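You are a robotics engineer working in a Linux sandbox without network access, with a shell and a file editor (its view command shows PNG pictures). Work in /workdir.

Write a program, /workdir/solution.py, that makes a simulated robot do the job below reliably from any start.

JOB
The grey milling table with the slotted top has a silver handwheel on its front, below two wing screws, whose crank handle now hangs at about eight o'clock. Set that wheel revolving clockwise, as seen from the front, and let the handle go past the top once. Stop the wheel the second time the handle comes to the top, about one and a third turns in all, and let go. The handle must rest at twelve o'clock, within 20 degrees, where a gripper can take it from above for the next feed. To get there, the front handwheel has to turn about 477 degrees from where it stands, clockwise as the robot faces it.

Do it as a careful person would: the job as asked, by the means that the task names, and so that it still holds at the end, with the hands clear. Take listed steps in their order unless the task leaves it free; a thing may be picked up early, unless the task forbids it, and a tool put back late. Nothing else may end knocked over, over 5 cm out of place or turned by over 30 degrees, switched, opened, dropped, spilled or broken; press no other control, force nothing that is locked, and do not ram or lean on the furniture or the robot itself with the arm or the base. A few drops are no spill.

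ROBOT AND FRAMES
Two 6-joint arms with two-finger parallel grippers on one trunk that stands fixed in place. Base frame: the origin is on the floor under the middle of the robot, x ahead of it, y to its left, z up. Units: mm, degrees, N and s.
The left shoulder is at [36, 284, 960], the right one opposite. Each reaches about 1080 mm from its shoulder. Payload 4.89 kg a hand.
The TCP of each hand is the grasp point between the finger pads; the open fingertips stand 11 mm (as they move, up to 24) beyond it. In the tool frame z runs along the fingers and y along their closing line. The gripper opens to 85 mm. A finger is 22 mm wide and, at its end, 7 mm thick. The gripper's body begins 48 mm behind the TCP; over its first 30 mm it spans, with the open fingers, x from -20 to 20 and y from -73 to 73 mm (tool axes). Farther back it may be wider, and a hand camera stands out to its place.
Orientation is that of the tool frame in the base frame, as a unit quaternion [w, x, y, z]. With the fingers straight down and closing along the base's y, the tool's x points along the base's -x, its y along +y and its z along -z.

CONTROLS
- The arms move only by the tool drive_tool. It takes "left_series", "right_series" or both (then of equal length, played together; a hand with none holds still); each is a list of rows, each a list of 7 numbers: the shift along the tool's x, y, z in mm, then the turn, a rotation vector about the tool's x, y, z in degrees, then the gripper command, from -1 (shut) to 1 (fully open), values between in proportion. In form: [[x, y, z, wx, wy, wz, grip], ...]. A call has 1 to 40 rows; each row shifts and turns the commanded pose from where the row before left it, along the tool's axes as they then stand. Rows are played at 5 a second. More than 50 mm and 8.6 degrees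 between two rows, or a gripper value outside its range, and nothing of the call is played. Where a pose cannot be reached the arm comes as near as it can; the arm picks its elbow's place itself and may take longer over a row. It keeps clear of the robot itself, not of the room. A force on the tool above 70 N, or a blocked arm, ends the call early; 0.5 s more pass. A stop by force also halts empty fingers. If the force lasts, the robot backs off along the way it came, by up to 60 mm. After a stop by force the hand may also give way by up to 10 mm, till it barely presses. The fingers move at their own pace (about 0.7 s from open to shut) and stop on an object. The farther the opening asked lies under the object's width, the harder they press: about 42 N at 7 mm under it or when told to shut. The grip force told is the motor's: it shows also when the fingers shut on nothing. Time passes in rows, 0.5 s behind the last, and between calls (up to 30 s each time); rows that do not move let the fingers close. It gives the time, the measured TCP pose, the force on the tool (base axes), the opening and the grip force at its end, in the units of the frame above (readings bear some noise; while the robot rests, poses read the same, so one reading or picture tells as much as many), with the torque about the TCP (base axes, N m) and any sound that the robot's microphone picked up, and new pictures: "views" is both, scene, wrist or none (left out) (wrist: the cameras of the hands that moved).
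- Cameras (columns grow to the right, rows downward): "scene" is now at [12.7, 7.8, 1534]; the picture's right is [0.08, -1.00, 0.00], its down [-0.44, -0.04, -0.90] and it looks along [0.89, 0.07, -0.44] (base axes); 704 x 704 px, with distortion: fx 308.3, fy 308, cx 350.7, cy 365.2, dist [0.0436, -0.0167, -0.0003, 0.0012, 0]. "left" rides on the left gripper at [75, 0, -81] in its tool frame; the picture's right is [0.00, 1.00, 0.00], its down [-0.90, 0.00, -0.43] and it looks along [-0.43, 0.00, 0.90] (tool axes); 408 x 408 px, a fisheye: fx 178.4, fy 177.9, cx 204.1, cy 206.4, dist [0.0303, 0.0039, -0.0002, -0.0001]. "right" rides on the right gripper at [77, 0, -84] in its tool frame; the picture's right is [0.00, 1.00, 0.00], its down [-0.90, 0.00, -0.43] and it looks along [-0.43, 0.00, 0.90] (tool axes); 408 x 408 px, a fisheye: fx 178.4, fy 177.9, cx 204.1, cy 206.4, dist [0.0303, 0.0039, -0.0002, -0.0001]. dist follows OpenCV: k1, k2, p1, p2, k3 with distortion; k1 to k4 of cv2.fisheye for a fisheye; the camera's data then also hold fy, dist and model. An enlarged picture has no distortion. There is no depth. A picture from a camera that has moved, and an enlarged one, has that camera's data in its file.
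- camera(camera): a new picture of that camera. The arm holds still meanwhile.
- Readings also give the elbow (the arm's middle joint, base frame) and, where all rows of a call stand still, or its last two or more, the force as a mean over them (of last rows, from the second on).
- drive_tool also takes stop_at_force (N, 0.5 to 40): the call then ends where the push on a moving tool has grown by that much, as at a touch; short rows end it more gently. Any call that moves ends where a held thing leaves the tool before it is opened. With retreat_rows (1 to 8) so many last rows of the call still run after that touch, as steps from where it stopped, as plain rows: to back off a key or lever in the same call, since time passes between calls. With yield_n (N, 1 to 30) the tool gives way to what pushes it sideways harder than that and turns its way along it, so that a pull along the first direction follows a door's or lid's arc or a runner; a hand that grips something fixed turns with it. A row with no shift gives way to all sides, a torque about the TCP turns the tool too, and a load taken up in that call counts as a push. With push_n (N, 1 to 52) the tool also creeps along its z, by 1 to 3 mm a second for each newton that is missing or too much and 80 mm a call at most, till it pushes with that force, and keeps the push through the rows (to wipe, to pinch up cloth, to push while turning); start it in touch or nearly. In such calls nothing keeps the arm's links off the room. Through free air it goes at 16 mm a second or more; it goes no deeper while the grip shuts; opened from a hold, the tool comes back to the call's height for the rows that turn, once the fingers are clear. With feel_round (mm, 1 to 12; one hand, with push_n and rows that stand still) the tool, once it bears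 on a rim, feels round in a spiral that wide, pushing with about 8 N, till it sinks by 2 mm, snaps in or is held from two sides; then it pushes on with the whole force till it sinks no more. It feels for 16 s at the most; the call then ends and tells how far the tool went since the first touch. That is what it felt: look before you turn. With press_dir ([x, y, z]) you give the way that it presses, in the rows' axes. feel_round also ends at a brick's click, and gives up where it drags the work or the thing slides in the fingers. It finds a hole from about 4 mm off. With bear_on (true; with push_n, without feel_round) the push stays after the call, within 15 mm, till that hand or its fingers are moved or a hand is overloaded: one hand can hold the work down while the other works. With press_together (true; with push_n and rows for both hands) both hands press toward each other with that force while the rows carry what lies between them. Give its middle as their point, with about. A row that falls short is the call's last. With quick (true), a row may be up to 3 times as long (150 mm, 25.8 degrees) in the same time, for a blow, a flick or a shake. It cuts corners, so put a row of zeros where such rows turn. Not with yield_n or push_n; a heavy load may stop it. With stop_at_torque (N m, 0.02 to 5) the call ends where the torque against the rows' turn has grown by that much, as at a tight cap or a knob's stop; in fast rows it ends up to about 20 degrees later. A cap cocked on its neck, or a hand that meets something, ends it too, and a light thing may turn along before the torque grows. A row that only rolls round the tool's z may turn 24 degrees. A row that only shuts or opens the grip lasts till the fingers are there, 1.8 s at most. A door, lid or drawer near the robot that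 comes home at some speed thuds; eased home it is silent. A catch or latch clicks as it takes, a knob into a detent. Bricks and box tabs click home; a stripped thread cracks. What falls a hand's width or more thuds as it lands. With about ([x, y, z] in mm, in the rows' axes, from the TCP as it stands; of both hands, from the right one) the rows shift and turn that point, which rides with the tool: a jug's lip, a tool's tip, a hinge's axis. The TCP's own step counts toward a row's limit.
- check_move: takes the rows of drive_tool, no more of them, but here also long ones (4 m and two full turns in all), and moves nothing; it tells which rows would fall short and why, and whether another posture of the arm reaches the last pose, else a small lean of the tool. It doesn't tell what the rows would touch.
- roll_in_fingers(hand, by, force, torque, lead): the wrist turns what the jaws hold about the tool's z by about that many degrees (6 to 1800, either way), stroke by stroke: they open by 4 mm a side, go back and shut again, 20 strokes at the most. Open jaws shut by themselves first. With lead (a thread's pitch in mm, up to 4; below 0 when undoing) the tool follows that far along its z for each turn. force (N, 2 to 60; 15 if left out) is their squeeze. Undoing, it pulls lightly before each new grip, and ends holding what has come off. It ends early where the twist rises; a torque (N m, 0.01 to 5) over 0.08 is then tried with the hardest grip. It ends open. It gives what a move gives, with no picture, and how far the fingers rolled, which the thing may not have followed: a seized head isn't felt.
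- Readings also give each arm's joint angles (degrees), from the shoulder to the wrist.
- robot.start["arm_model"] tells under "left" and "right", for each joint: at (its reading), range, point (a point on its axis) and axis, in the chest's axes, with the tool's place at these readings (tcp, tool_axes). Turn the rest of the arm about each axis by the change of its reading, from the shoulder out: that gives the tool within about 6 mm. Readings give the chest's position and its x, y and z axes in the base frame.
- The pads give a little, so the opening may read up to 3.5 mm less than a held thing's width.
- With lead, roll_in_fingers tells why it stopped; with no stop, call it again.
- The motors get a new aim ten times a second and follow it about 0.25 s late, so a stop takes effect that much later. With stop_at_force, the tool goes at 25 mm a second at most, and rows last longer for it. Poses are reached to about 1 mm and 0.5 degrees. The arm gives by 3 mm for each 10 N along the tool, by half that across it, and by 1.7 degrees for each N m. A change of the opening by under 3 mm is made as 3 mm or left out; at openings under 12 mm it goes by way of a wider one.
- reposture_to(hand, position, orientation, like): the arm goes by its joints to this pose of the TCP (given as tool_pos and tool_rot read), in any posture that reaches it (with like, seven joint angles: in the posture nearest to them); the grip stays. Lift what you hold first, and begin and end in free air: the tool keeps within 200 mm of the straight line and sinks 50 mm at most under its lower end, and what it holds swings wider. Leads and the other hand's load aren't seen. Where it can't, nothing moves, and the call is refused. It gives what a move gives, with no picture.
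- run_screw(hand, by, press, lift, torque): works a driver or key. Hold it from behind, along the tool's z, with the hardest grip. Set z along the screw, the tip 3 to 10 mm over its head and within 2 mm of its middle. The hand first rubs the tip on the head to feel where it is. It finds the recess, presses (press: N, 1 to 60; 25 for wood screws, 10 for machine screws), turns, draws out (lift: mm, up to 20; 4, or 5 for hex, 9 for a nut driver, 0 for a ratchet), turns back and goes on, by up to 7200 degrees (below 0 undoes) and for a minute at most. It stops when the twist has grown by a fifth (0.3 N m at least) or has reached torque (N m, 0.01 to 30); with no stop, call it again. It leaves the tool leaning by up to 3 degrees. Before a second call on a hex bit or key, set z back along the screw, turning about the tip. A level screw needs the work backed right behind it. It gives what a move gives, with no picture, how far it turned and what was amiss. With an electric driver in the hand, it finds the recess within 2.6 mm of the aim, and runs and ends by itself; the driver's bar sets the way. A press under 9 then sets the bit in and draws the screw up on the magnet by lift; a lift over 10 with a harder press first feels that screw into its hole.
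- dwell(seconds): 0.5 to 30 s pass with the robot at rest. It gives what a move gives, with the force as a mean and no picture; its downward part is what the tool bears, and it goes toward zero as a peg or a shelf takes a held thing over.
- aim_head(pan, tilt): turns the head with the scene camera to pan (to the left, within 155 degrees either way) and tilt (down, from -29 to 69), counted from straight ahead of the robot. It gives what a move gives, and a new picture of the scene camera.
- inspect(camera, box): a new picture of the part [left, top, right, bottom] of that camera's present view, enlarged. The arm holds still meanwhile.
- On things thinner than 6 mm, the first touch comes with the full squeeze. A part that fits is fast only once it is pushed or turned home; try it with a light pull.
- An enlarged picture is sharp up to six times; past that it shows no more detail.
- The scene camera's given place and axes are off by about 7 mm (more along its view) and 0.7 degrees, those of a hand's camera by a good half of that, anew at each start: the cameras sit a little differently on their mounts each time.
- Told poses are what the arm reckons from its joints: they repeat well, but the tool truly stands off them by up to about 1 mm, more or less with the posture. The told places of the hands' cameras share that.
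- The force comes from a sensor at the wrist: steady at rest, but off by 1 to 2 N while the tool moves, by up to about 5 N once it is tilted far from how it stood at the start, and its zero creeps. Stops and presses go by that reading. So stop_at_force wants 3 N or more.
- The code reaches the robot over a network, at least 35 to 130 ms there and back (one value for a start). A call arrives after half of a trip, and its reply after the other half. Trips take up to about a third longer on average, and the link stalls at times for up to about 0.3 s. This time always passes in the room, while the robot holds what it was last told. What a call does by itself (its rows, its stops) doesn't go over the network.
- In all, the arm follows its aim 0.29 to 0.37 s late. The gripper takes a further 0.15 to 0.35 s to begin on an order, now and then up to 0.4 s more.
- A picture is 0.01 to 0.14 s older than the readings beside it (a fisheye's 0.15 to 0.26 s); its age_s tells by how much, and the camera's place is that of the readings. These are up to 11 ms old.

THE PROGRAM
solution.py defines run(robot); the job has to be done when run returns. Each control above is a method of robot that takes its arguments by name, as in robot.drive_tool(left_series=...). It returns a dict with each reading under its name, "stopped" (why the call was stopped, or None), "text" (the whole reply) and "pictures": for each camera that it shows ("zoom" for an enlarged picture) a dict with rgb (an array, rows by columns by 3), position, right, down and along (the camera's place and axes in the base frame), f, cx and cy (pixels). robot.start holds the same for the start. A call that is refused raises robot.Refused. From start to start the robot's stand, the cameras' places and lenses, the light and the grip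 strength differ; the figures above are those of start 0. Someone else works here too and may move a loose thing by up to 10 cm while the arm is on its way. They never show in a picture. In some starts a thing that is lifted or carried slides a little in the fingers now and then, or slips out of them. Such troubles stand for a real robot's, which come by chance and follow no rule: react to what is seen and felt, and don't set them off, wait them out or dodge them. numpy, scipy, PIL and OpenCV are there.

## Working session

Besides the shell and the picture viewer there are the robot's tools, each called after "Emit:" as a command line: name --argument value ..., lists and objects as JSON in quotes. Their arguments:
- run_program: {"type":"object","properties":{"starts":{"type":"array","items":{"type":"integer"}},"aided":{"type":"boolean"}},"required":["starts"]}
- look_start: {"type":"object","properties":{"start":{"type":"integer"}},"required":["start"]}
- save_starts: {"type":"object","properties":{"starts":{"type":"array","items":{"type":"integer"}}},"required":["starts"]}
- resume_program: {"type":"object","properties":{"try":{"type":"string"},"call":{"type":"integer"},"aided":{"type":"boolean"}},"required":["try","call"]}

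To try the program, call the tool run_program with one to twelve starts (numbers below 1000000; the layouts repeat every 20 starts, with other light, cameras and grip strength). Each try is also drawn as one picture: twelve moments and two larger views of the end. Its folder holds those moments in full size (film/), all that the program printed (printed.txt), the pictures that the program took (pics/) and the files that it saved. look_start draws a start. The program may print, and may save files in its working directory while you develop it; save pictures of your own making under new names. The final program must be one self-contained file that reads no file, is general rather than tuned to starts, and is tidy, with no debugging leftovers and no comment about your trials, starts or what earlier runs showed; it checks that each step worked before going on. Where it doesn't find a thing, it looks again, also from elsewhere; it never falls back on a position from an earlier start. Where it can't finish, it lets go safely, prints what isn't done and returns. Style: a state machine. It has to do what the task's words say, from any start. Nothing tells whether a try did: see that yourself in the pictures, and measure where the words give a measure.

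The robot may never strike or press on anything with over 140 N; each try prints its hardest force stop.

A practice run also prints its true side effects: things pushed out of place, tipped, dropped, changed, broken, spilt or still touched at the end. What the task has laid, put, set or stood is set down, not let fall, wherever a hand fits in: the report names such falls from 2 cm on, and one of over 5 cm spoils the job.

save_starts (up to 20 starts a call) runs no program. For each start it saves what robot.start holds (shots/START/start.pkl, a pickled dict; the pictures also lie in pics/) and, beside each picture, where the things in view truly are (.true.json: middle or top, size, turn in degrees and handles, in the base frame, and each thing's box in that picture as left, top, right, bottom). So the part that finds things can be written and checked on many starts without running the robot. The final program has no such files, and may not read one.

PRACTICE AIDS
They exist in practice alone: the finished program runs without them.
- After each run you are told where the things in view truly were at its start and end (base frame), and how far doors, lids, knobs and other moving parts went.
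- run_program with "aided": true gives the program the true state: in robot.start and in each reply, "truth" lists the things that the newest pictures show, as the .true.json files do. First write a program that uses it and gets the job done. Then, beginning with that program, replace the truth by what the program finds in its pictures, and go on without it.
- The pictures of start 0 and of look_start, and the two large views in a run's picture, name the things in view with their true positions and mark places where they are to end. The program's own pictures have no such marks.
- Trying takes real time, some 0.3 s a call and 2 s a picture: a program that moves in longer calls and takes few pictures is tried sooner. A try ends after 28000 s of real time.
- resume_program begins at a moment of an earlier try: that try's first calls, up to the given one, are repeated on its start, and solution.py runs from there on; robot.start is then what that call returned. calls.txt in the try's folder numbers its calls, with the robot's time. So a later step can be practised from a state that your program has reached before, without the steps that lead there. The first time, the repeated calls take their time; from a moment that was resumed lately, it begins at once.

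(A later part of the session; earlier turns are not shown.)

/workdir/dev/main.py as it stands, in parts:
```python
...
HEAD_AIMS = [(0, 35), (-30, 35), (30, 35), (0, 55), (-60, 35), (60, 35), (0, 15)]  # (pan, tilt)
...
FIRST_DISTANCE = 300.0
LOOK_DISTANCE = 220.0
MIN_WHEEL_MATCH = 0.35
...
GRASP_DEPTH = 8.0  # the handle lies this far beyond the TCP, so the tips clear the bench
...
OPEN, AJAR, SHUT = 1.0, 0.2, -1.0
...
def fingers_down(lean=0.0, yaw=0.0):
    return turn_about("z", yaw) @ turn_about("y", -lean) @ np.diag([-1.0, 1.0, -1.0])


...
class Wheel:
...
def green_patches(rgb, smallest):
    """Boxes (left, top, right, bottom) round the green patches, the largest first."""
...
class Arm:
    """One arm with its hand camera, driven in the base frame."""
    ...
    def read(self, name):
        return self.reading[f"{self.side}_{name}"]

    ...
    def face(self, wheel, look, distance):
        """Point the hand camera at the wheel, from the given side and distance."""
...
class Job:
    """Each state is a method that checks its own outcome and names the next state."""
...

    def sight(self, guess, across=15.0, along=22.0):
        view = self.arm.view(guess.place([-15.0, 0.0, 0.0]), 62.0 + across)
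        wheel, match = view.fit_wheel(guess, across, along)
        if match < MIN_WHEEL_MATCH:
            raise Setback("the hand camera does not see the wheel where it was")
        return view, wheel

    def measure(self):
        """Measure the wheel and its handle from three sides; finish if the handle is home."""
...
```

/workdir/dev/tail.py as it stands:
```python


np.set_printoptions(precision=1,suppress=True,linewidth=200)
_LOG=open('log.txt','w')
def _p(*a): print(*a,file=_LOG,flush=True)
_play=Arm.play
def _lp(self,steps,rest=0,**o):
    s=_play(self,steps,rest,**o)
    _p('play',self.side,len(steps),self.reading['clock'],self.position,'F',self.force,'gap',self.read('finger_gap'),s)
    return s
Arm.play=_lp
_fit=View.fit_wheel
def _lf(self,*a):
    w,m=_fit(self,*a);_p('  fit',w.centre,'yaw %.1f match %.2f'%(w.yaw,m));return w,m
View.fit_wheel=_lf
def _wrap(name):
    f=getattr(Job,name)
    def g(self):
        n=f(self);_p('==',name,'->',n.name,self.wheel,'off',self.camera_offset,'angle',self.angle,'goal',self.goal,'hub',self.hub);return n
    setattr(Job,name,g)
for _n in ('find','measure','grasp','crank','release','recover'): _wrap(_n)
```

View /workdir/runs/007_start28/film.png

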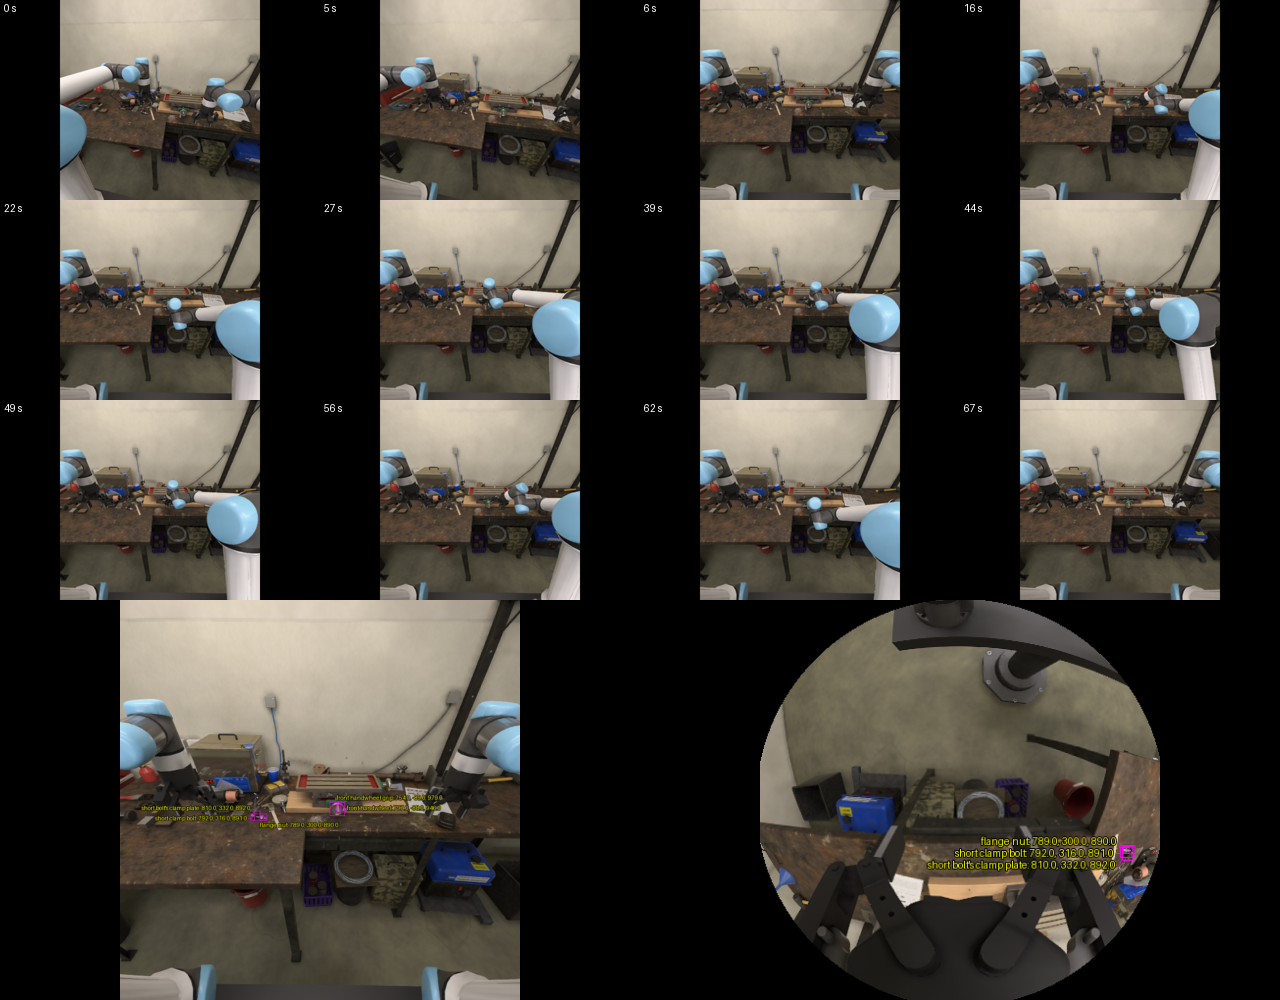

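```bash
cd /workdir; cat > dev/clear.py <<'E'
import sys,pickle;sys.path.insert(0,'dev')
import numpy as np, main as S
from scipy.spatial.transform import Rotation, Slerp
class R: start=pickle.load(open('shots/0/start.pkl','rb'))
arm=S.Arm(R,'right');poses=[]
arm.move=lambda p,a,**k: poses.append((p,a))
def box(x,y,z): return np.stack(np.meshgrid(np.linspace(*x,4),np.linspace(*y,5),np.linspace(*z,8)),-1).reshape(-1,3)
G=np.vstack([box((-11,11),(42,52),(-30,14)),box((-11,11),(-52,-42),(-30,14)),box((-20,20),(42,73),(-78,-25)),box((-20,20),(-73,-42),(-78,-25)),box((-40,40),(-45,45),(-150,-48)),box((50,100),(-25,25),(-115,-70))])
def clearance(p,a):
    X=p+G@a.T;rad=np.hypot(X[:,1],X[:,2])
    swept=np.hypot(np.maximum(-65-X[:,0],0),np.maximum(rad-41,0))
    return swept.min(),(X[:,2]+66).min()
for D in (220,250):
  for L in S.LOOK_SETS:
    res=[]
    for err in ([0,0,0],[17,0,-10]):
        w=S.Wheel(np.array(err,float),0.);poses.clear()
        ax=S.fingers_down(25);poses.append((np.array([-45,0,32.5])-88*ax[:,2],ax))
        for l in L: arm.face(w,l,D)
        poses.append((np.array([-45,30,-12])-88*ax[:,2],ax))
        out=[]
        for (p,a),(q,b) in zip(poses,poses[1:]):
            sl=Slerp([0,1],Rotation.from_matrix([a,b]))
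            out.append(np.min([clearance(p+(q-p)*t,sl(t).as_matrix()) for t in np.linspace(0,1,11)],0).round().tolist())
        res.append(out)
    print(D,res)
E
python3 dev/clear.py
```

```text
220 [[[50.0, 104.0], [42.0, 104.0], [42.0, 100.0], [19.0, 100.0]], [[34.0, 94.0], [28.0, 94.0], [25.0, 90.0], [19.0, 90.0]]]
220 [[[45.0, 103.0], [37.0, 103.0], [47.0, 112.0], [19.0, 116.0]], [[27.0, 93.0], [20.0, 93.0], [31.0, 102.0], [19.0, 116.0]]]
250 [[[65.0, 119.0], [66.0, 119.0], [66.0, 108.0], [19.0, 108.0]], [[57.0, 109.0], [50.0, 109.0], [48.0, 98.0], [19.0, 98.0]]]
250 [[[61.0, 114.0], [59.0, 114.0], [72.0, 127.0], [19.0, 116.0]], [[51.0, 104.0], [42.0, 104.0], [55.0, 117.0], [19.0, 116.0]]]
```

```bash
cd /workdir; sed -i 's/^LOOK_DISTANCE = 220.0/LOOK_DISTANCE = 235.0/; s/def sight(self, guess, across=15.0, along=22.0)/def sight(self, guess, across=20.0, along=30.0)/; s/62.0 + across)/60.0 + across)/' dev/main.py
python3 - <<'E'
import pickle
m={tuple(pickle.load(open(f'/workdir/shots/{s}/start.pkl','rb'))['left_tool_pos']):s for s in range(20)}
open('/workdir/dev/faults.py','w').write(f'''
_M={m!r}
def run(robot):
    global GRASP_DEPTH
    k=min(_M,key=lambda p:np.linalg.norm(np.subtract(p,robot.start['left_tool_pos'])));s=_M[k]
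    job=Job(robot);n={{'crank':0,'grasp':0}}
    crank,grasp,find=job.crank,job.grasp,job.find
    def c():
        n['crank']+=1
        if s==0 and n['crank']==2: job.arm.grip=OPEN*0.3
        if s==6 and n['crank']==1: job.hub=job.hub+[0,3,-3]
        if s==8 and n['crank']==1: job.hub=job.hub+[0,-12,6]
        return crank()
    def g():
        global GRASP_DEPTH
        n['grasp']+=1
        if s==2 and n['grasp']==1: job.wheel=Wheel(job.wheel.centre+[0,18,0],job.wheel.yaw)
        if s in(3,4):
            if n['grasp']==1: n['goal']=job.goal;job.goal+=(-25 if s==3 else 14)
        if s==7: GRASP_DEPTH=40. if n['grasp']==1 else 8.
        return grasp()
    rel=job.release
    def r():
        if 'goal' in n: job.goal=n['goal']
        return rel()
    job.crank,job.grasp,job.release=c,g,r
    if s==1: job.arms={{'left':job.arms['left'],'right':job.arms['left'],'x':job.arms['right']}}
    if s==5: HEAD_AIMS.insert(0,(100,30))
    print('fault',s)
    job.run()
''')
E
cat dev/main.py dev/tail.py dev/faults.py > solution.py
```

```text
(no output)
```

Emit:
run_program --starts '[0,1,2,3,4,5,6,7,8]'

```text
start 0: the program ran to its end; ended at 106 s after 49 calls; force stops 0; side effects: none; picture: runs/008_start0/film.png
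truly, at the start (base frame, mm): front handwheel middle [797.0, -139.0, 946.0], turned to -0.1 degrees (shut 0.0, open 360.0); front handwheel grip middle [754.0, -108.0, 934.0], turned to 0.0 degrees (shut 0.0, open 360.0); right wing screw middle [863.0, -191.0, 981.0], turned to 0.0 degrees (shut 0.0, open 180.0); flange nut middle [789.0, 250.0, 890.0], turned 77.0 degrees; left wing screw middle [863.0, -100.0, 981.0], turned to 0.0 degrees (shut 0.0, open 180.0); short clamp bolt middle [792.0, 266.0, 891.0], turned 77.0 degrees; short bolt's clamp plate middle [810.0, 281.0, 892.0], slid to 11.0 (shut 0.0, open 66.0); digital caliper middle [811.0, 203.0, 884.0], turned -156.0 degrees; long board middle [887.0, -196.0, 897.0], turned -90.0 degrees; flange nut middle [870.0, 148.0, 895.0], turned -70.0 degrees; long bolt's clamp plate middle [880.0, 151.0, 898.0], slid to 31.5 (shut 0.0, open 76.0); long clamp bolt middle [877.0, 150.0, 896.0], turned -70.0 degrees; caliper slider middle [886.0, 225.0, 889.0], slid to 0.0 (shut 0.0, open 150.0)
truly, at the end (base frame, mm): front handwheel middle [797.0, -139.0, 946.0], turned to 472.5 degrees (shut 0.0, open 360.0); front handwheel grip middle [754.0, -139.0, 979.0], turned to 516.9 degrees (shut 0.0, open 360.0); short clamp bolt middle [792.0, 266.0, 891.0], turned 77.0 degrees; flange nut middle [789.0, 250.0, 890.0], turned 77.0 degrees; short bolt's clamp plate middle [810.0, 281.0, 892.0], slid to 11.0 (shut 0.0, open 66.0)
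truly, parts that move: front handwheel turns from 0 (shut) to 360 (open) degrees: -0.1 at the start, -0.1 to 472.5 on the way, 472.5 at the end; front handwheel grip turns from 0 (shut) to 360 (open) degrees: 0 at the start, -2.4 to 516.9 on the way, 516.9 at the end; right wing screw turns from 0 (shut) to 180 (open) degrees: 0 at the start, 0 to 0 on the way, 0 at the end; left wing screw turns from 0 (shut) to 180 (open) degrees: 0 at the start, 0 to 0 on the way, 0 at the end; short bolt's clamp plate slides from 0 (shut) to 66 (open) mm: 11 at the start, 11 to 11 on the way, 11 at the end; long bolt's clamp plate slides from 0 (shut) to 76 (open) mm: 31.5 at the start, 31.5 to 32.1 on the way, 32.1 at the end; caliper slider slides from 0 (shut) to 150 (open) mm: 0 at the start, 0 to 0 on the way, 0 at the end; slotted table slides from -95 (shut) to 115 (open) mm: -0 at the start, -0 to -0 on the way, -0 at the end
fault 0
CRANK: the handle is not between the fingers
Done: the wheel turned 472 degrees clockwise; its handle rests +0 degrees from twelve o'clock.

start 1: the program ran to its end; ended at 73 s after 31 calls; force stops 0; side effects: none; picture: runs/008_start1/film.png
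truly, at the start (base frame, mm): front handwheel middle [747.0, -89.0, 946.0], turned to -0.1 degrees (shut 0.0, open 360.0); front handwheel grip middle [704.0, -58.0, 934.0], turned to 0.0 degrees (shut 0.0, open 360.0); flange nut middle [739.0, 300.0, 890.0], turned 77.0 degrees; short clamp bolt middle [742.0, 316.0, 891.0], turned 77.0 degrees; short bolt's clamp plate middle [760.0, 331.0, 892.0], slid to 11.0 (shut 0.0, open 66.0); digital caliper middle [761.0, 253.0, 884.0], turned -156.0 degrees; right wing screw middle [813.0, -141.0, 981.0], turned to 0.0 degrees (shut 0.0, open 180.0); flange nut middle [820.0, 198.0, 895.0], turned -70.0 degrees; long bolt's clamp plate middle [830.0, 201.0, 898.0], slid to 31.5 (shut 0.0, open 76.0); long clamp bolt middle [827.0, 200.0, 896.0], turned -70.0 degrees; caliper slider middle [836.0, 275.0, 889.0], slid to 0.0 (shut 0.0, open 150.0); left wing screw middle [813.0, -50.0, 981.0], turned to 0.0 degrees (shut 0.0, open 180.0); large brass washer middle [821.0, 394.0, 881.0], turned -90.0 degrees; small plastic bag middle [806.0, 441.0, 883.0]; spanner middle [878.0, 334.0, 884.0], turned -22.0 degrees; long board middle [837.0, -146.0, 897.0], turned -90.0 degrees
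truly, at the end (base frame, mm): front handwheel middle [747.0, -89.0, 946.0], turned to 470.9 degrees (shut 0.0, open 360.0); short clamp bolt middle [742.0, 316.0, 891.0], turned 77.0 degrees; flange nut middle [739.0, 300.0, 890.0], turned 77.0 degrees; short bolt's clamp plate middle [760.0, 331.0, 892.0], slid to 11.0 (shut 0.0, open 66.0); front handwheel grip middle [704.0, -88.0, 979.0], turned to 467.9 degrees (shut 0.0, open 360.0); digital caliper middle [761.0, 253.0, 884.0], turned -156.0 degrees; small plastic bag middle [806.0, 441.0, 883.0]; small engine muffler middle [715.0, -632.0, 903.0], turned -118.0 degrees; large brass washer middle [821.0, 394.0, 881.0], turned -90.0 degrees; grinder switch middle [786.0, 575.0, 905.0], turned to -12.0 degrees (shut -12.0, open 12.0)
truly, parts that move: front handwheel turns from 0 (shut) to 360 (open) degrees: -0.1 at the start, -1.6 to 470.9 on the way, 470.9 at the end; front handwheel grip turns from 0 (shut) to 360 (open) degrees: 0 at the start, -4.2 to 467.9 on the way, 467.9 at the end; short bolt's clamp plate slides from 0 (shut) to 66 (open) mm: 11 at the start, 11 to 11 on the way, 11 at the end; right wing screw turns from 0 (shut) to 180 (open) degrees: 0 at the start, 0 to 0 on the way, 0 at the end; long bolt's clamp plate slides from 0 (shut) to 76 (open) mm: 31.5 at the start, 31.5 to 32.2 on the way, 32.2 at the end; caliper slider slides from 0 (shut) to 150 (open) mm: 0 at the start, 0 to 0 on the way, 0 at the end; left wing screw turns from 0 (shut) to 180 (open) degrees: 0 at the start, 0 to 0 on the way, 0 at the end; slotted table slides from -95 (shut) to 115 (open) mm: -0 at the start, -0 to -0 on the way, -0 at the end
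fault 1
Done: the wheel turned 471 degrees clockwise; its handle rests -1 degrees from twelve o'clock.

start 2: the program ran to its end; ended at 93 s after 44 calls; force stops 0; side effects: none; picture: runs/008_start2/film.png
truly, at the start (base frame, mm): front handwheel middle [797.0, -89.0, 946.0], turned to -0.1 degrees (shut 0.0, open 360.0); short clamp bolt middle [792.0, 316.0, 891.0], turned 77.0 degrees; flange nut middle [789.0, 300.0, 890.0], turned 77.0 degrees; short bolt's clamp plate middle [810.0, 332.0, 892.0], slid to 11.0 (shut 0.0, open 66.0); small plastic bag middle [856.0, 441.0, 883.0]; front handwheel grip middle [754.0, -58.0, 934.0], turned to 0.0 degrees (shut 0.0, open 360.0); digital caliper middle [811.0, 253.0, 884.0], turned -156.0 degrees; large brass washer middle [871.0, 394.0, 881.0], turned -90.0 degrees; caliper slider middle [886.0, 275.0, 889.0], slid to 0.0 (shut 0.0, open 150.0); pink grinding wheel middle [921.0, 479.0, 940.0], turned to -0.0 degrees (shut 0.0, open 360.0); grinder switch middle [836.0, 575.0, 905.0], turned to -12.0 degrees (shut -12.0, open 12.0); spanner middle [928.0, 334.0, 884.0], turned -22.0 degrees; abrasive disc middle [924.0, 404.0, 885.0], turned -90.0 degrees; flange nut middle [870.0, 198.0, 895.0], turned -70.0 degrees; long bolt's clamp plate middle [880.0, 201.0, 898.0], slid to 31.5 (shut 0.0, open 76.0); long clamp bolt middle [877.0, 200.0, 896.0], turned -70.0 degrees
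truly, at the end (base frame, mm): front handwheel middle [797.0, -89.0, 946.0], turned to 474.2 degrees (shut 0.0, open 360.0); short clamp bolt middle [792.0, 316.0, 891.0], turned 77.0 degrees; flange nut middle [789.0, 300.0, 890.0], turned 77.0 degrees; short bolt's clamp plate middle [810.0, 332.0, 892.0], slid to 11.0 (shut 0.0, open 66.0); front handwheel grip middle [754.0, -90.0, 978.0], turned to 473.6 degrees (shut 0.0, open 360.0)
truly, parts that move: front handwheel turns from 0 (shut) to 360 (open) degrees: -0.1 at the start, -0.2 to 474.2 on the way, 474.2 at the end; short bolt's clamp plate slides from 0 (shut) to 66 (open) mm: 11 at the start, 11 to 11 on the way, 11 at the end; front handwheel grip turns from 0 (shut) to 360 (open) degrees: 0 at the start, -0.8 to 473.6 on the way, 473.6 at the end; caliper slider slides from 0 (shut) to 150 (open) mm: 0 at the start, 0 to 0 on the way, 0 at the end; pink grinding wheel turns from 0 (shut) to 360 (open) degrees: -0 at the start, -0 to -0 on the way, -0 at the end; grinder switch turns from -12 (shut) to 12 (open) degrees: -12 at the start, -12 to -12 on the way, -12 at the end; long bolt's clamp plate slides from 0 (shut) to 76 (open) mm: 31.5 at the start, 31.5 to 32.1 on the way, 32.1 at the end; right wing screw turns from 0 (shut) to 180 (open) degrees: 0 at the start, 0 to 0 on the way, 0 at the end
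fault 2
GRASP: the wheel is no longer where it was measured
Done: the wheel turned 473 degrees clockwise; its handle rests +2 degrees from twelve o'clock.

start 3: the program ran to its end; ended at 92 s after 43 calls; force stops 0; side effects: none; picture: runs/008_start3/film.png
truly, at the start (base frame, mm): front handwheel middle [797.0, -139.0, 946.0], turned to -0.1 degrees (shut 0.0, open 360.0); front handwheel grip middle [754.0, -108.0, 934.0], turned to 0.0 degrees (shut 0.0, open 360.0); right wing screw middle [863.0, -191.0, 981.0], turned to 0.0 degrees (shut 0.0, open 180.0); flange nut middle [789.0, 250.0, 890.0], turned 77.0 degrees; short clamp bolt middle [792.0, 266.0, 891.0], turned 77.0 degrees; left wing screw middle [863.0, -100.0, 981.0], turned to 0.0 degrees (shut 0.0, open 180.0); short bolt's clamp plate middle [810.0, 281.0, 892.0], slid to 11.0 (shut 0.0, open 66.0); digital caliper middle [811.0, 203.0, 884.0], turned -156.0 degrees; long board middle [887.0, -196.0, 897.0], turned -90.0 degrees; flange nut middle [870.0, 148.0, 895.0], turned -70.0 degrees; long bolt's clamp plate middle [880.0, 151.0, 898.0], slid to 31.5 (shut 0.0, open 76.0); long clamp bolt middle [877.0, 150.0, 896.0], turned -70.0 degrees; caliper slider middle [886.0, 225.0, 889.0], slid to 0.0 (shut 0.0, open 150.0)
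truly, at the end (base frame, mm): front handwheel middle [797.0, -139.0, 946.0], turned to 470.2 degrees (shut 0.0, open 360.0); front handwheel grip middle [754.0, -138.0, 979.0], turned to 471.6 degrees (shut 0.0, open 360.0); short clamp bolt middle [792.0, 266.0, 891.0], turned 77.0 degrees; flange nut middle [789.0, 250.0, 890.0], turned 77.0 degrees; short bolt's clamp plate middle [810.0, 281.0, 892.0], slid to 11.0 (shut 0.0, open 66.0)
truly, parts that move: front handwheel turns from 0 (shut) to 360 (open) degrees: -0.1 at the start, -0.1 to 470.2 on the way, 470.2 at the end; front handwheel grip turns from 0 (shut) to 360 (open) degrees: 0 at the start, -2.6 to 471.6 on the way, 471.6 at the end; right wing screw turns from 0 (shut) to 180 (open) degrees: 0 at the start, 0 to 0 on the way, 0 at the end; left wing screw turns from 0 (shut) to 180 (open) degrees: 0 at the start, 0 to 0 on the way, 0 at the end; short bolt's clamp plate slides from 0 (shut) to 66 (open) mm: 11 at the start, 11 to 11 on the way, 11 at the end; long bolt's clamp plate slides from 0 (shut) to 76 (open) mm: 31.5 at the start, 31.5 to 32.1 on the way, 32.1 at the end; caliper slider slides from 0 (shut) to 150 (open) mm: 0 at the start, 0 to 0 on the way, 0 at the end; slotted table slides from -95 (shut) to 115 (open) mm: -0 at the start, -0 to -0 on the way, -0 at the end
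fault 3
Done: the wheel turned 470 degrees clockwise; its handle rests -2 degrees from twelve o'clock.

start 4: the program ran to its end; ended at 94 s after 44 calls; force stops 0; side effects: none; picture: runs/008_start4/film.png
truly, at the start (base frame, mm): front handwheel middle [747.0, -89.0, 946.0], turned to -0.1 degrees (shut 0.0, open 360.0); front handwheel grip middle [704.0, -58.0, 934.0], turned to 0.0 degrees (shut 0.0, open 360.0); flange nut middle [739.0, 300.0, 890.0], turned 77.0 degrees; right wing screw middle [813.0, -141.0, 981.0], turned to 0.0 degrees (shut 0.0, open 180.0); short clamp bolt middle [742.0, 316.0, 891.0], turned 77.0 degrees; short bolt's clamp plate middle [760.0, 331.0, 892.0], slid to 11.0 (shut 0.0, open 66.0); left wing screw middle [813.0, -50.0, 981.0], turned to 0.0 degrees (shut 0.0, open 180.0); digital caliper middle [761.0, 253.0, 884.0], turned -156.0 degrees; long board middle [837.0, -146.0, 897.0], turned -90.0 degrees; flange nut middle [820.0, 198.0, 895.0], turned -70.0 degrees; caliper slider middle [836.0, 275.0, 889.0], slid to 0.0 (shut 0.0, open 150.0); long bolt's clamp plate middle [830.0, 201.0, 898.0], slid to 31.5 (shut 0.0, open 76.0); long clamp bolt middle [827.0, 200.0, 896.0], turned -70.0 degrees; large brass washer middle [821.0, 394.0, 881.0], turned -90.0 degrees; small plastic bag middle [806.0, 441.0, 883.0]; spanner middle [878.0, 334.0, 884.0], turned -22.0 degrees
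truly, at the end (base frame, mm): front handwheel middle [747.0, -89.0, 946.0], turned to 475.8 degrees (shut 0.0, open 360.0); short clamp bolt middle [742.0, 316.0, 891.0], turned 77.0 degrees; flange nut middle [739.0, 300.0, 890.0], turned 77.0 degrees; short bolt's clamp plate middle [760.0, 331.0, 892.0], slid to 11.0 (shut 0.0, open 66.0); front handwheel grip middle [704.0, -91.0, 978.0], turned to 466.5 degrees (shut 0.0, open 360.0); digital caliper middle [761.0, 253.0, 884.0], turned -156.0 degrees; small plastic bag middle [806.0, 441.0, 883.0]; small engine muffler middle [715.0, -632.0, 903.0], turned -118.0 degrees; large brass washer middle [821.0, 394.0, 881.0], turned -90.0 degrees; grinder switch middle [786.0, 575.0, 905.0], turned to -12.0 degrees (shut -12.0, open 12.0)
truly, parts that move: front handwheel turns from 0 (shut) to 360 (open) degrees: -0.1 at the start, -0.1 to 486.5 on the way, 475.8 at the end; front handwheel grip turns from 0 (shut) to 360 (open) degrees: 0 at the start, -5.2 to 479.5 on the way, 466.5 at the end; right wing screw turns from 0 (shut) to 180 (open) degrees: 0 at the start, 0 to 0 on the way, 0 at the end; short bolt's clamp plate slides from 0 (shut) to 66 (open) mm: 11 at the start, 11 to 11 on the way, 11 at the end; left wing screw turns from 0 (shut) to 180 (open) degrees: 0 at the start, 0 to 0 on the way, 0 at the end; caliper slider slides from 0 (shut) to 150 (open) mm: 0 at the start, 0 to 0 on the way, 0 at the end; long bolt's clamp plate slides from 0 (shut) to 76 (open) mm: 31.5 at the start, 31.5 to 32.1 on the way, 32.1 at the end; slotted table slides from -95 (shut) to 115 (open) mm: -0 at the start, -0 to -0 on the way, -0 at the end
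fault 4
Done: the wheel turned 475 degrees clockwise; its handle rests +4 degrees from twelve o'clock.

start 5: the program ran to its end; ended at 71 s after 31 calls; force stops 0; side effects: none; picture: runs/008_start5/film.png
truly, at the start (base frame, mm): front handwheel middle [797.0, -89.0, 946.0], turned to -0.1 degrees (shut 0.0, open 360.0); front handwheel grip middle [754.0, -58.0, 934.0], turned to 0.0 degrees (shut 0.0, open 360.0); flange nut middle [789.0, 300.0, 890.0], turned 77.0 degrees; right wing screw middle [864.0, -141.0, 981.0], turned to 0.0 degrees (shut 0.0, open 180.0); short clamp bolt middle [792.0, 316.0, 891.0], turned 77.0 degrees; digital caliper middle [811.0, 253.0, 884.0], turned -156.0 degrees; short bolt's clamp plate middle [810.0, 332.0, 892.0], slid to 11.0 (shut 0.0, open 66.0); left wing screw middle [864.0, -50.0, 981.0], turned to 0.0 degrees (shut 0.0, open 180.0); flange nut middle [870.0, 198.0, 895.0], turned -70.0 degrees; long bolt's clamp plate middle [880.0, 201.0, 898.0], slid to 31.5 (shut 0.0, open 76.0); long clamp bolt middle [877.0, 200.0, 896.0], turned -70.0 degrees; long board middle [888.0, -146.0, 897.0], turned -90.0 degrees; caliper slider middle [886.0, 275.0, 889.0], slid to 0.0 (shut 0.0, open 150.0); slotted table middle [965.0, -111.0, 995.0], slid to -0.0 (shut -95.0, open 115.0); cross slide table middle [943.0, -95.0, 940.0], turned -90.0 degrees; small plastic bag middle [856.0, 441.0, 883.0]
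truly, at the end (base frame, mm): front handwheel middle [797.0, -89.0, 946.0], turned to 473.6 degrees (shut 0.0, open 360.0); short clamp bolt middle [792.0, 316.0, 891.0], turned 77.0 degrees; flange nut middle [789.0, 300.0, 890.0], turned 77.0 degrees; short bolt's clamp plate middle [810.0, 332.0, 892.0], slid to 11.0 (shut 0.0, open 66.0); front handwheel grip middle [754.0, -90.0, 979.0], turned to 470.0 degrees (shut 0.0, open 360.0)
truly, parts that move: front handwheel turns from 0 (shut) to 360 (open) degrees: -0.1 at the start, -0.1 to 473.6 on the way, 473.6 at the end; front handwheel grip turns from 0 (shut) to 360 (open) degrees: 0 at the start, -2.4 to 470.3 on the way, 470 at the end; right wing screw turns from 0 (shut) to 180 (open) degrees: 0 at the start, 0 to 0 on the way, 0 at the end; short bolt's clamp plate slides from 0 (shut) to 66 (open) mm: 11 at the start, 11 to 11 on the way, 11 at the end; left wing screw turns from 0 (shut) to 180 (open) degrees: 0 at the start, 0 to 0 on the way, 0 at the end; long bolt's clamp plate slides from 0 (shut) to 76 (open) mm: 31.5 at the start, 31.5 to 32.1 on the way, 32.1 at the end; caliper slider slides from 0 (shut) to 150 (open) mm: 0 at the start, 0 to 0 on the way, 0 at the end; slotted table slides from -95 (shut) to 115 (open) mm: -0 at the start, -0 to -0 on the way, -0 at the end
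fault 5
Done: the wheel turned 472 degrees clockwise; its handle rests +1 degrees from twelve o'clock.

start 6: the program ran to its end; ended at 67 s after 30 calls; force stops 0; side effects: none; picture: runs/008_start6/film.png
truly, at the start (base frame, mm): front handwheel middle [797.0, -139.0, 946.0], turned to -0.1 degrees (shut 0.0, open 360.0); front handwheel grip middle [754.0, -108.0, 934.0], turned to 0.0 degrees (shut 0.0, open 360.0); right wing screw middle [863.0, -191.0, 981.0], turned to 0.0 degrees (shut 0.0, open 180.0); left wing screw middle [863.0, -100.0, 981.0], turned to 0.0 degrees (shut 0.0, open 180.0); long board middle [887.0, -196.0, 897.0], turned -90.0 degrees; flange nut middle [789.0, 250.0, 890.0], turned 77.0 degrees; slotted table middle [965.0, -162.0, 995.0], slid to -0.0 (shut -95.0, open 115.0); short clamp bolt middle [792.0, 266.0, 891.0], turned 77.0 degrees; cross slide table middle [943.0, -145.0, 940.0], turned -90.0 degrees; saddle middle [964.0, -145.0, 966.0], slid to -0.0 (shut -25.0, open 75.0); short bolt's clamp plate middle [810.0, 281.0, 892.0], slid to 11.0 (shut 0.0, open 66.0); digital caliper middle [811.0, 203.0, 884.0], turned -156.0 degrees; end handwheel middle [964.0, -428.0, 989.0], turned to 0.0 degrees (shut 0.0, open 360.0); wide bench drawer middle [891.0, -368.0, 768.0], slid to 0.0 (shut 0.0, open 300.0); flange nut middle [870.0, 148.0, 895.0], turned -70.0 degrees; mitred board middle [975.0, -118.0, 897.0], turned -90.0 degrees
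truly, at the end (base frame, mm): front handwheel middle [797.0, -139.0, 946.0], turned to 472.0 degrees (shut 0.0, open 360.0); front handwheel grip middle [754.0, -139.0, 979.0], turned to 472.1 degrees (shut 0.0, open 360.0); short clamp bolt middle [792.0, 266.0, 891.0], turned 77.0 degrees; flange nut middle [789.0, 250.0, 890.0], turned 77.0 degrees; short bolt's clamp plate middle [810.0, 281.0, 892.0], slid to 11.0 (shut 0.0, open 66.0)
truly, parts that move: front handwheel turns from 0 (shut) to 360 (open) degrees: -0.1 at the start, -0.3 to 472 on the way, 472 at the end; front handwheel grip turns from 0 (shut) to 360 (open) degrees: 0 at the start, -0.5 to 472.1 on the way, 472.1 at the end; right wing screw turns from 0 (shut) to 180 (open) degrees: 0 at the start, 0 to 0 on the way, 0 at the end; left wing screw turns from 0 (shut) to 180 (open) degrees: 0 at the start, 0 to 0 on the way, 0 at the end; slotted table slides from -95 (shut) to 115 (open) mm: -0 at the start, -0 to -0 on the way, -0 at the end; saddle slides from -25 (shut) to 75 (open) mm: -0 at the start, -0 to 3.9 on the way, 3.9 at the end; short bolt's clamp plate slides from 0 (shut) to 66 (open) mm: 11 at the start, 11 to 11 on the way, 11 at the end; end handwheel turns from 0 (shut) to 360 (open) degrees: 0 at the start, 0 to 0 on the way, 0 at the end
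fault 6
Done: the wheel turned 472 degrees clockwise; its handle rests +0 degrees from twelve o'clock.

start 7: the program ran to its end; ended at 104 s after 49 calls; force stops 0; side effects: none; picture: runs/008_start7/film.png
truly, at the start (base frame, mm): front handwheel middle [747.0, -89.0, 946.0], turned to -0.1 degrees (shut 0.0, open 360.0); flange nut middle [739.0, 300.0, 890.0], turned 77.0 degrees; short clamp bolt middle [742.0, 316.0, 891.0], turned 77.0 degrees; short bolt's clamp plate middle [760.0, 331.0, 892.0], slid to 11.0 (shut 0.0, open 66.0); front handwheel grip middle [704.0, -58.0, 934.0], turned to 0.0 degrees (shut 0.0, open 360.0); digital caliper middle [761.0, 253.0, 884.0], turned -156.0 degrees; right wing screw middle [813.0, -141.0, 981.0], turned to 0.0 degrees (shut 0.0, open 180.0); flange nut middle [820.0, 198.0, 895.0], turned -70.0 degrees; long bolt's clamp plate middle [830.0, 201.0, 898.0], slid to 31.5 (shut 0.0, open 76.0); caliper slider middle [836.0, 275.0, 889.0], slid to 0.0 (shut 0.0, open 150.0); long clamp bolt middle [827.0, 200.0, 896.0], turned -70.0 degrees; left wing screw middle [813.0, -50.0, 981.0], turned to 0.0 degrees (shut 0.0, open 180.0); small plastic bag middle [806.0, 441.0, 883.0]; spanner middle [878.0, 334.0, 884.0], turned -22.0 degrees; long-nose pliers middle [916.0, 317.0, 893.0], turned -22.0 degrees; long board middle [837.0, -146.0, 897.0], turned -90.0 degrees
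truly, at the end (base frame, mm): front handwheel middle [747.0, -89.0, 946.0], turned to 472.5 degrees (shut 0.0, open 360.0); short clamp bolt middle [742.0, 316.0, 891.0], turned 77.0 degrees; flange nut middle [739.0, 300.0, 890.0], turned 77.0 degrees; short bolt's clamp plate middle [760.0, 331.0, 892.0], slid to 11.0 (shut 0.0, open 66.0); front handwheel grip middle [704.0, -89.0, 979.0], turned to 471.0 degrees (shut 0.0, open 360.0); digital caliper middle [761.0, 253.0, 884.0], turned -156.0 degrees; small plastic bag middle [806.0, 441.0, 883.0]; small engine muffler middle [715.0, -632.0, 903.0], turned -118.0 degrees; large brass washer middle [821.0, 394.0, 881.0], turned -90.0 degrees; grinder switch middle [786.0, 575.0, 905.0], turned to -12.0 degrees (shut -12.0, open 12.0)
truly, parts that move: front handwheel turns from 0 (shut) to 360 (open) degrees: -0.1 at the start, -0.4 to 472.5 on the way, 472.5 at the end; short bolt's clamp plate slides from 0 (shut) to 66 (open) mm: 11 at the start, 11 to 11 on the way, 11 at the end; front handwheel grip turns from 0 (shut) to 360 (open) degrees: 0 at the start, -1.9 to 471 on the way, 471 at the end; right wing screw turns from 0 (shut) to 180 (open) degrees: 0 at the start, 0 to 0 on the way, 0 at the end; long bolt's clamp plate slides from 0 (shut) to 76 (open) mm: 31.5 at the start, 31.5 to 32 on the way, 32 at the end; caliper slider slides from 0 (shut) to 150 (open) mm: 0 at the start, 0 to 0 on the way, 0 at the end; left wing screw turns from 0 (shut) to 180 (open) degrees: 0 at the start, 0 to 0 on the way, 0 at the end; slotted table slides from -95 (shut) to 115 (open) mm: -0 at the start, -0 to -0 on the way, -0 at the end
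fault 7
GRASP: the handle is not between the fingers
Done: the wheel turned 472 degrees clockwise; its handle rests +1 degrees from twelve o'clock.

start 8: the program ran to its end; ended at 108 s after 50 calls; force stops 0; side effects: none; picture: runs/008_start8/film.png
truly, at the start (base frame, mm): front handwheel middle [797.0, -89.0, 946.0], turned to -0.1 degrees (shut 0.0, open 360.0); flange nut middle [789.0, 300.0, 890.0], turned 77.0 degrees; short clamp bolt middle [792.0, 316.0, 891.0], turned 77.0 degrees; front handwheel grip middle [754.0, -58.0, 934.0], turned to 0.0 degrees (shut 0.0, open 360.0); short bolt's clamp plate middle [810.0, 331.0, 892.0], slid to 11.0 (shut 0.0, open 66.0); digital caliper middle [811.0, 253.0, 884.0], turned -156.0 degrees; right wing screw middle [863.0, -141.0, 981.0], turned to 0.0 degrees (shut 0.0, open 180.0); small plastic bag middle [856.0, 441.0, 883.0]; caliper slider middle [886.0, 275.0, 889.0], slid to 0.0 (shut 0.0, open 150.0); flange nut middle [870.0, 198.0, 895.0], turned -70.0 degrees; long bolt's clamp plate middle [880.0, 201.0, 898.0], slid to 31.5 (shut 0.0, open 76.0); left wing screw middle [863.0, -50.0, 981.0], turned to 0.0 degrees (shut 0.0, open 180.0); long clamp bolt middle [877.0, 200.0, 896.0], turned -70.0 degrees; spanner middle [928.0, 334.0, 884.0], turned -22.0 degrees; pink grinding wheel middle [921.0, 479.0, 940.0], turned to -0.0 degrees (shut 0.0, open 360.0); long board middle [887.0, -146.0, 897.0], turned -90.0 degrees
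truly, at the end (base frame, mm): front handwheel middle [797.0, -89.0, 946.0], turned to 473.5 degrees (shut 0.0, open 360.0); short clamp bolt middle [792.0, 316.0, 891.0], turned 77.0 degrees; flange nut middle [789.0, 300.0, 890.0], turned 77.0 degrees; short bolt's clamp plate middle [810.0, 331.0, 892.0], slid to 11.0 (shut 0.0, open 66.0); front handwheel grip middle [754.0, -90.0, 979.0], turned to 462.3 degrees (shut 0.0, open 360.0)
truly, parts that move: front handwheel turns from 0 (shut) to 360 (open) degrees: -0.1 at the start, -0.7 to 473.5 on the way, 473.5 at the end; front handwheel grip turns from 0 (shut) to 360 (open) degrees: 0 at the start, -10.9 to 462.5 on the way, 462.3 at the end; short bolt's clamp plate slides from 0 (shut) to 66 (open) mm: 11 at the start, 11 to 11 on the way, 11 at the end; right wing screw turns from 0 (shut) to 180 (open) degrees: 0 at the start, 0 to 0 on the way, 0 at the end; caliper slider slides from 0 (shut) to 150 (open) mm: 0 at the start, 0 to 0 on the way, 0 at the end; long bolt's clamp plate slides from 0 (shut) to 76 (open) mm: 31.5 at the start, 31.5 to 32.2 on the way, 32.2 at the end; left wing screw turns from 0 (shut) to 180 (open) degrees: 0 at the start, 0 to 0 on the way, 0 at the end; pink grinding wheel turns from 0 (shut) to 360 (open) degrees: -0 at the start, -0 to -0 on the way, -0 at the end
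fault 8
CRANK: the wheel did not follow the whole stroke (stopped in row 2 (right hand): the force on the tool changed by as much as was asked; the commanded pose now lies on the row's line, as far along as the tool got)
Done: the wheel turned 473 degrees clockwise; its handle rests +2 degrees from twelve o'clock.
```

Emit:
save_starts --starts '[100,101,102,103,104,105,106,107,108,109,110,111,112,113,114,115,116,117,118,119]'

```text
shots/100: start.pkl, pics/000_scene.true.json, pics/000_right.true.json, pics/000_left.true.json
shots/101: start.pkl, pics/000_scene.true.json, pics/000_right.true.json, pics/000_left.true.json
shots/102: start.pkl, pics/000_scene.true.json, pics/000_right.true.json, pics/000_left.true.json
shots/103: start.pkl, pics/000_scene.true.json, pics/000_right.true.json, pics/000_left.true.json
shots/104: start.pkl, pics/000_scene.true.json, pics/000_right.true.json, pics/000_left.true.json
shots/105: start.pkl, pics/000_scene.true.json, pics/000_right.true.json, pics/000_left.true.json
shots/106: start.pkl, pics/000_scene.true.json, pics/000_right.true.json, pics/000_left.true.json
shots/107: start.pkl, pics/000_scene.true.json, pics/000_right.true.json, pics/000_left.true.json
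shots/108: start.pkl, pics/000_scene.true.json, pics/000_right.true.json, pics/000_left.true.json
shots/109: start.pkl, pics/000_scene.true.json, pics/000_right.true.json, pics/000_left.true.json
shots/110: start.pkl, pics/000_scene.true.json, pics/000_right.true.json, pics/000_left.true.json
shots/111: start.pkl, pics/000_scene.true.json, pics/000_right.true.json, pics/000_left.true.json
shots/112: start.pkl, pics/000_scene.true.json, pics/000_right.true.json, pics/000_left.true.json
shots/113: start.pkl, pics/000_scene.true.json, pics/000_right.true.json, pics/000_left.true.json
shots/114: start.pkl, pics/000_scene.true.json, pics/000_right.true.json, pics/000_left.true.json
shots/115: start.pkl, pics/000_scene.true.json, pics/000_right.true.json, pics/000_left.true.json
shots/116: start.pkl, pics/000_scene.true.json, pics/000_right.true.json, pics/000_left.true.json
shots/117: start.pkl, pics/000_scene.true.json, pics/000_right.true.json, pics/000_left.true.json
shots/118: start.pkl, pics/000_scene.true.json, pics/000_right.true.json, pics/000_left.true.json
shots/119: start.pkl, pics/000_scene.true.json, pics/000_right.true.json, pics/000_left.true.json
```

Emit:
save_starts --starts '[120,121,122,123,124,125,126,127,128,129,130,131,132,133,134,135,136,137,138,139]'

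```text
shots/120: start.pkl, pics/000_scene.true.json, pics/000_right.true.json, pics/000_left.true.json
shots/121: start.pkl, pics/000_scene.true.json, pics/000_right.true.json, pics/000_left.true.json
shots/122: start.pkl, pics/000_scene.true.json, pics/000_right.true.json, pics/000_left.true.json
shots/123: start.pkl, pics/000_scene.true.json, pics/000_right.true.json, pics/000_left.true.json
shots/124: start.pkl, pics/000_scene.true.json, pics/000_right.true.json, pics/000_left.true.json
shots/125: start.pkl, pics/000_scene.true.json, pics/000_right.true.json, pics/000_left.true.json
shots/126: start.pkl, pics/000_scene.true.json, pics/000_right.true.json, pics/000_left.true.json
shots/127: start.pkl, pics/000_scene.true.json, pics/000_right.true.json, pics/000_left.true.json
shots/128: start.pkl, pics/000_scene.true.json, pics/000_right.true.json, pics/000_left.true.json
shots/129: start.pkl, pics/000_scene.true.json, pics/000_right.true.json, pics/000_left.true.json
shots/130: start.pkl, pics/000_scene.true.json, pics/000_right.true.json, pics/000_left.true.json
shots/131: start.pkl, pics/000_scene.true.json, pics/000_right.true.json, pics/000_left.true.json
shots/132: start.pkl, pics/000_scene.true.json, pics/000_right.true.json, pics/000_left.true.json
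shots/133: start.pkl, pics/000_scene.true.json, pics/000_right.true.json, pics/000_left.true.json
shots/134: start.pkl, pics/000_scene.true.json, pics/000_right.true.json, pics/000_left.true.json
shots/135: start.pkl, pics/000_scene.true.json, pics/000_right.true.json, pics/000_left.true.json
shots/136: start.pkl, pics/000_scene.true.json, pics/000_right.true.json, pics/000_left.true.json
shots/137: start.pkl, pics/000_scene.true.json, pics/000_right.true.json, pics/000_left.true.json
shots/138: start.pkl, pics/000_scene.true.json, pics/000_right.true.json, pics/000_left.true.json
shots/139: start.pkl, pics/000_scene.true.json, pics/000_right.true.json, pics/000_left.true.json
```

```bash
cd /workdir; cat > dev/stats.py <<'E'
import sys,re,glob,numpy as np
for f in sorted(glob.glob(sys.argv[1]+'/log.txt')):
    t=open(f).read()
    F=[np.linalg.norm(np.array(m.split(),float)) for m in re.findall(r'F \[([^\]]*)\]',t)]
    M=[float(m) for m in re.findall(r'match ([\d.]+)',t)]
    print(f.split('/')[1],'maxF %.1f'%max(F),'min match %.2f'%min(M),re.findall(r'== measure.*?array\((\[.*?\])',t))
E
python3 dev/stats.py 'runs/008*'
cat > dev/green.py <<'E'
import sys,glob,pickle,json;sys.path.insert(0,'dev')
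import numpy as np, cv2, main as S
out=[]
for d0 in sorted(glob.glob('shots/*')):
    d=pickle.load(open(d0+'/start.pkl','rb'));t=json.load(open(d0+'/pics/000_scene.true.json'))
    w=[x for x in t['things'] if x['name']=='front handwheel' and 'box' in x]
    if not w: print(d0,'hidden');continue
    b=w[0]['box'];c=np.array([b[0]+b[2],b[1]+b[3]-18])/2;rgb=d['pictures']['scene']['rgb']
    P=S.green_patches(rgb,30);rank=[i for i,p in enumerate(P) if np.linalg.norm((p[:2]+p[2:])/2-c)<18]
    r,g,bl=cv2.split(cv2.GaussianBlur(rgb.astype(np.float32),(0,0),0.7));G=(g-np.maximum(r,bl)-2)/(g+1e-3)
    x,y=c.astype(int);blk=np.sort(G[y-12:y+12,x-22:x+22].ravel())[-60]
    out.append((blk,np.percentile(G,99),len(P),rank[0] if rank else 99,rgb.mean()))
    if not rank or rank[0]>0: print(d0,rank,P[:3])
o=np.array(out);print(len(o),'min',o.min(0).round(2),'max',o.max(0).round(2))
E
python3 dev/green.py
```

```text
008_start0 maxF 8.3 min match 0.49 ['[ 786.6, -138. ,  945.7]', '[ 787.6, -137.7,  946.9]', '[ 787.6, -137.4,  946.3]']
008_start1 maxF 8.2 min match 0.52 ['[736.7, -89.5, 946.3]', '[738.2, -88.5, 946.7]']
008_start2 maxF 4.9 min match 0.52 ['[785.5, -87.9, 945.8]', '[784.7, -88.4, 944.9]', '[784.2, -86.6, 944.4]']
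008_start3 maxF 8.2 min match 0.50 ['[ 787. , -136.9,  946.7]', '[ 786.8, -136.6,  946.7]', '[ 786.5, -137.4,  946.5]']
008_start4 maxF 5.0 min match 0.51 ['[737. , -87.3, 945.6]', '[737.5, -87.8, 946. ]', '[737.6, -88.3, 945.8]']
008_start5 maxF 4.6 min match 0.53 ['[787.3, -88.2, 945.8]', '[787. , -88.5, 945.6]']
008_start6 maxF 8.5 min match 0.54 ['[ 787.6, -138.6,  945.8]', '[ 787. , -137.8,  945.9]']
008_start7 maxF 4.6 min match 0.50 ['[736.5, -88.1, 946. ]', '[736.8, -89.6, 946.2]', '[737. , -88.8, 946. ]']
008_start8 maxF 5.3 min match 0.50 ['[787. , -88.9, 945.5]', '[788.3, -89.7, 946.3]', '[786.5, -89.7, 945. ]']
60 min [ 1.200e-01 -8.000e-02  1.000e+00  0.000e+00  8.985e+01] max [2.7000e-01 4.0000e-02 3.0000e+00 0.0000e+00 1.5276e+02]
```

```bash
cd /workdir; cat > dev/green2.py <<'E'
import sys,glob,pickle,json;sys.path.insert(0,'dev')
import numpy as np, cv2, main as S
np.set_printoptions(precision=2,suppress=True,linewidth=200)
def G(rgb,wb):
    im=cv2.GaussianBlur(rgb.astype(np.float32),(0,0),0.7)+8
    if wb: m=np.median((im/im.mean(2,keepdims=True)).reshape(-1,3),0);im=im/m
    return 1-np.maximum(im[...,0],im[...,2])/im[...,1]
for wb in (0,1):
    out=[]
    for d0 in sorted(glob.glob('shots/*')):
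        d=pickle.load(open(d0+'/start.pkl','rb'));t=json.load(open(d0+'/pics/000_scene.true.json'))
        b=[x for x in t['things'] if x['name']=='front handwheel'][0]['box'];x,y=(b[0]+b[2])//2,(b[1]+b[3]-18)//2
        g=G(d['pictures']['scene']['rgb'],wb);out.append((np.sort(g[y-12:y+12,x-22:x+22].ravel())[-60],np.percentile(g,99),np.percentile(g,99.8),int(d0[6:])))
    o=np.array(out);print('wb',wb,'block lowest',o[np.argsort(o[:,0])[:5]][:,[0,3]].ravel(),'bg max',o.max(0)[1:3])
    out=[]
    for f in sorted(glob.glob('runs/00[5-8]_start*/pics/*zoom.png')):
        im=cv2.imread(f)[...,::-1]
        if im.shape[0]!=704: continue
        g=G(im,wb);s=np.sort(g.ravel());out.append((s[-3000],s[-6000],s[-16000]))
    o=np.array(out);print('  zoom',len(o),o.min(0),o.max(0))
E
python3 dev/green2.py
```

```text
wb 0 block lowest [  0.13 105.     0.15  11.     0.15   2.     0.16 108.     0.16 136.  ] bg max [0.07 0.1 ]
  zoom 24 [ 0.17  0.17 -0.06] [0.26 0.25 0.07]
wb 1 block lowest [  0.13   2.     0.14 105.     0.14 138.     0.14 111.     0.14   7.  ] bg max [0.04 0.06]
  zoom 24 [0.1  0.08 0.03] [0.12 0.11 0.05]
```

```bash
cd /workdir; cat > dev/green3.py <<'E'
import sys,glob,pickle,json;sys.path.insert(0,'dev')
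import numpy as np, cv2, main as S
np.set_printoptions(precision=2,suppress=True,linewidth=200)
def ratios(rgb):
    im=cv2.GaussianBlur(rgb.astype(np.float32),(0,0),0.7)+8
    return im[...,1]/im[...,0],im[...,1]/im[...,2]
out=[]
for d0 in sorted(glob.glob('shots/*')):
    d=pickle.load(open(d0+'/start.pkl','rb'));t=json.load(open(d0+'/pics/000_scene.true.json'))
    b=[x for x in t['things'] if x['name']=='front handwheel'][0]['box'];x,y=(b[0]+b[2])//2,(b[1]+b[3]-18)//2
    gr,gb=ratios(d['pictures']['scene']['rgb']);w=np.s_[y-12:y+12,x-22:x+22]
    k=np.argsort(np.where(gb[w]>1,gr[w],0).ravel())[-60:]
    out.append((gr[w].ravel()[k].min(),np.median(gb[w].ravel()[k]),np.percentile(np.where(gb>1.05,gr,0),99.8),np.percentile(np.where(gr>1.2,gb,0),99.8)))
o=np.array(out);print('block G/R, block G/B, bg G/R, bg G/B',o.min(0),o.max(0))
out=[]
for f in sorted(glob.glob('runs/00[5-8]_start*/pics/*zoom.png')):
    im=cv2.imread(f)[...,::-1]
    if im.shape[0]!=704: continue
    gr,gb=ratios(im);g=np.where(gb>1.05,gr,0).ravel();k=np.argsort(g);out.append((g[k[-6000]],np.median(gb.ravel()[k[-6000:]]),g[k[-16000]]))
o=np.array(out);print('  zoom',len(o),o.min(0),o.max(0))
E
python3 dev/green3.py
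```

```text
block G/R, block G/B, bg G/R, bg G/B [1.4  1.15 0.96 0.87] [1.63 1.37 1.12 1.  ]
  zoom 24 [1.47 1.21 0.92] [1.64 1.35 1.08]
```

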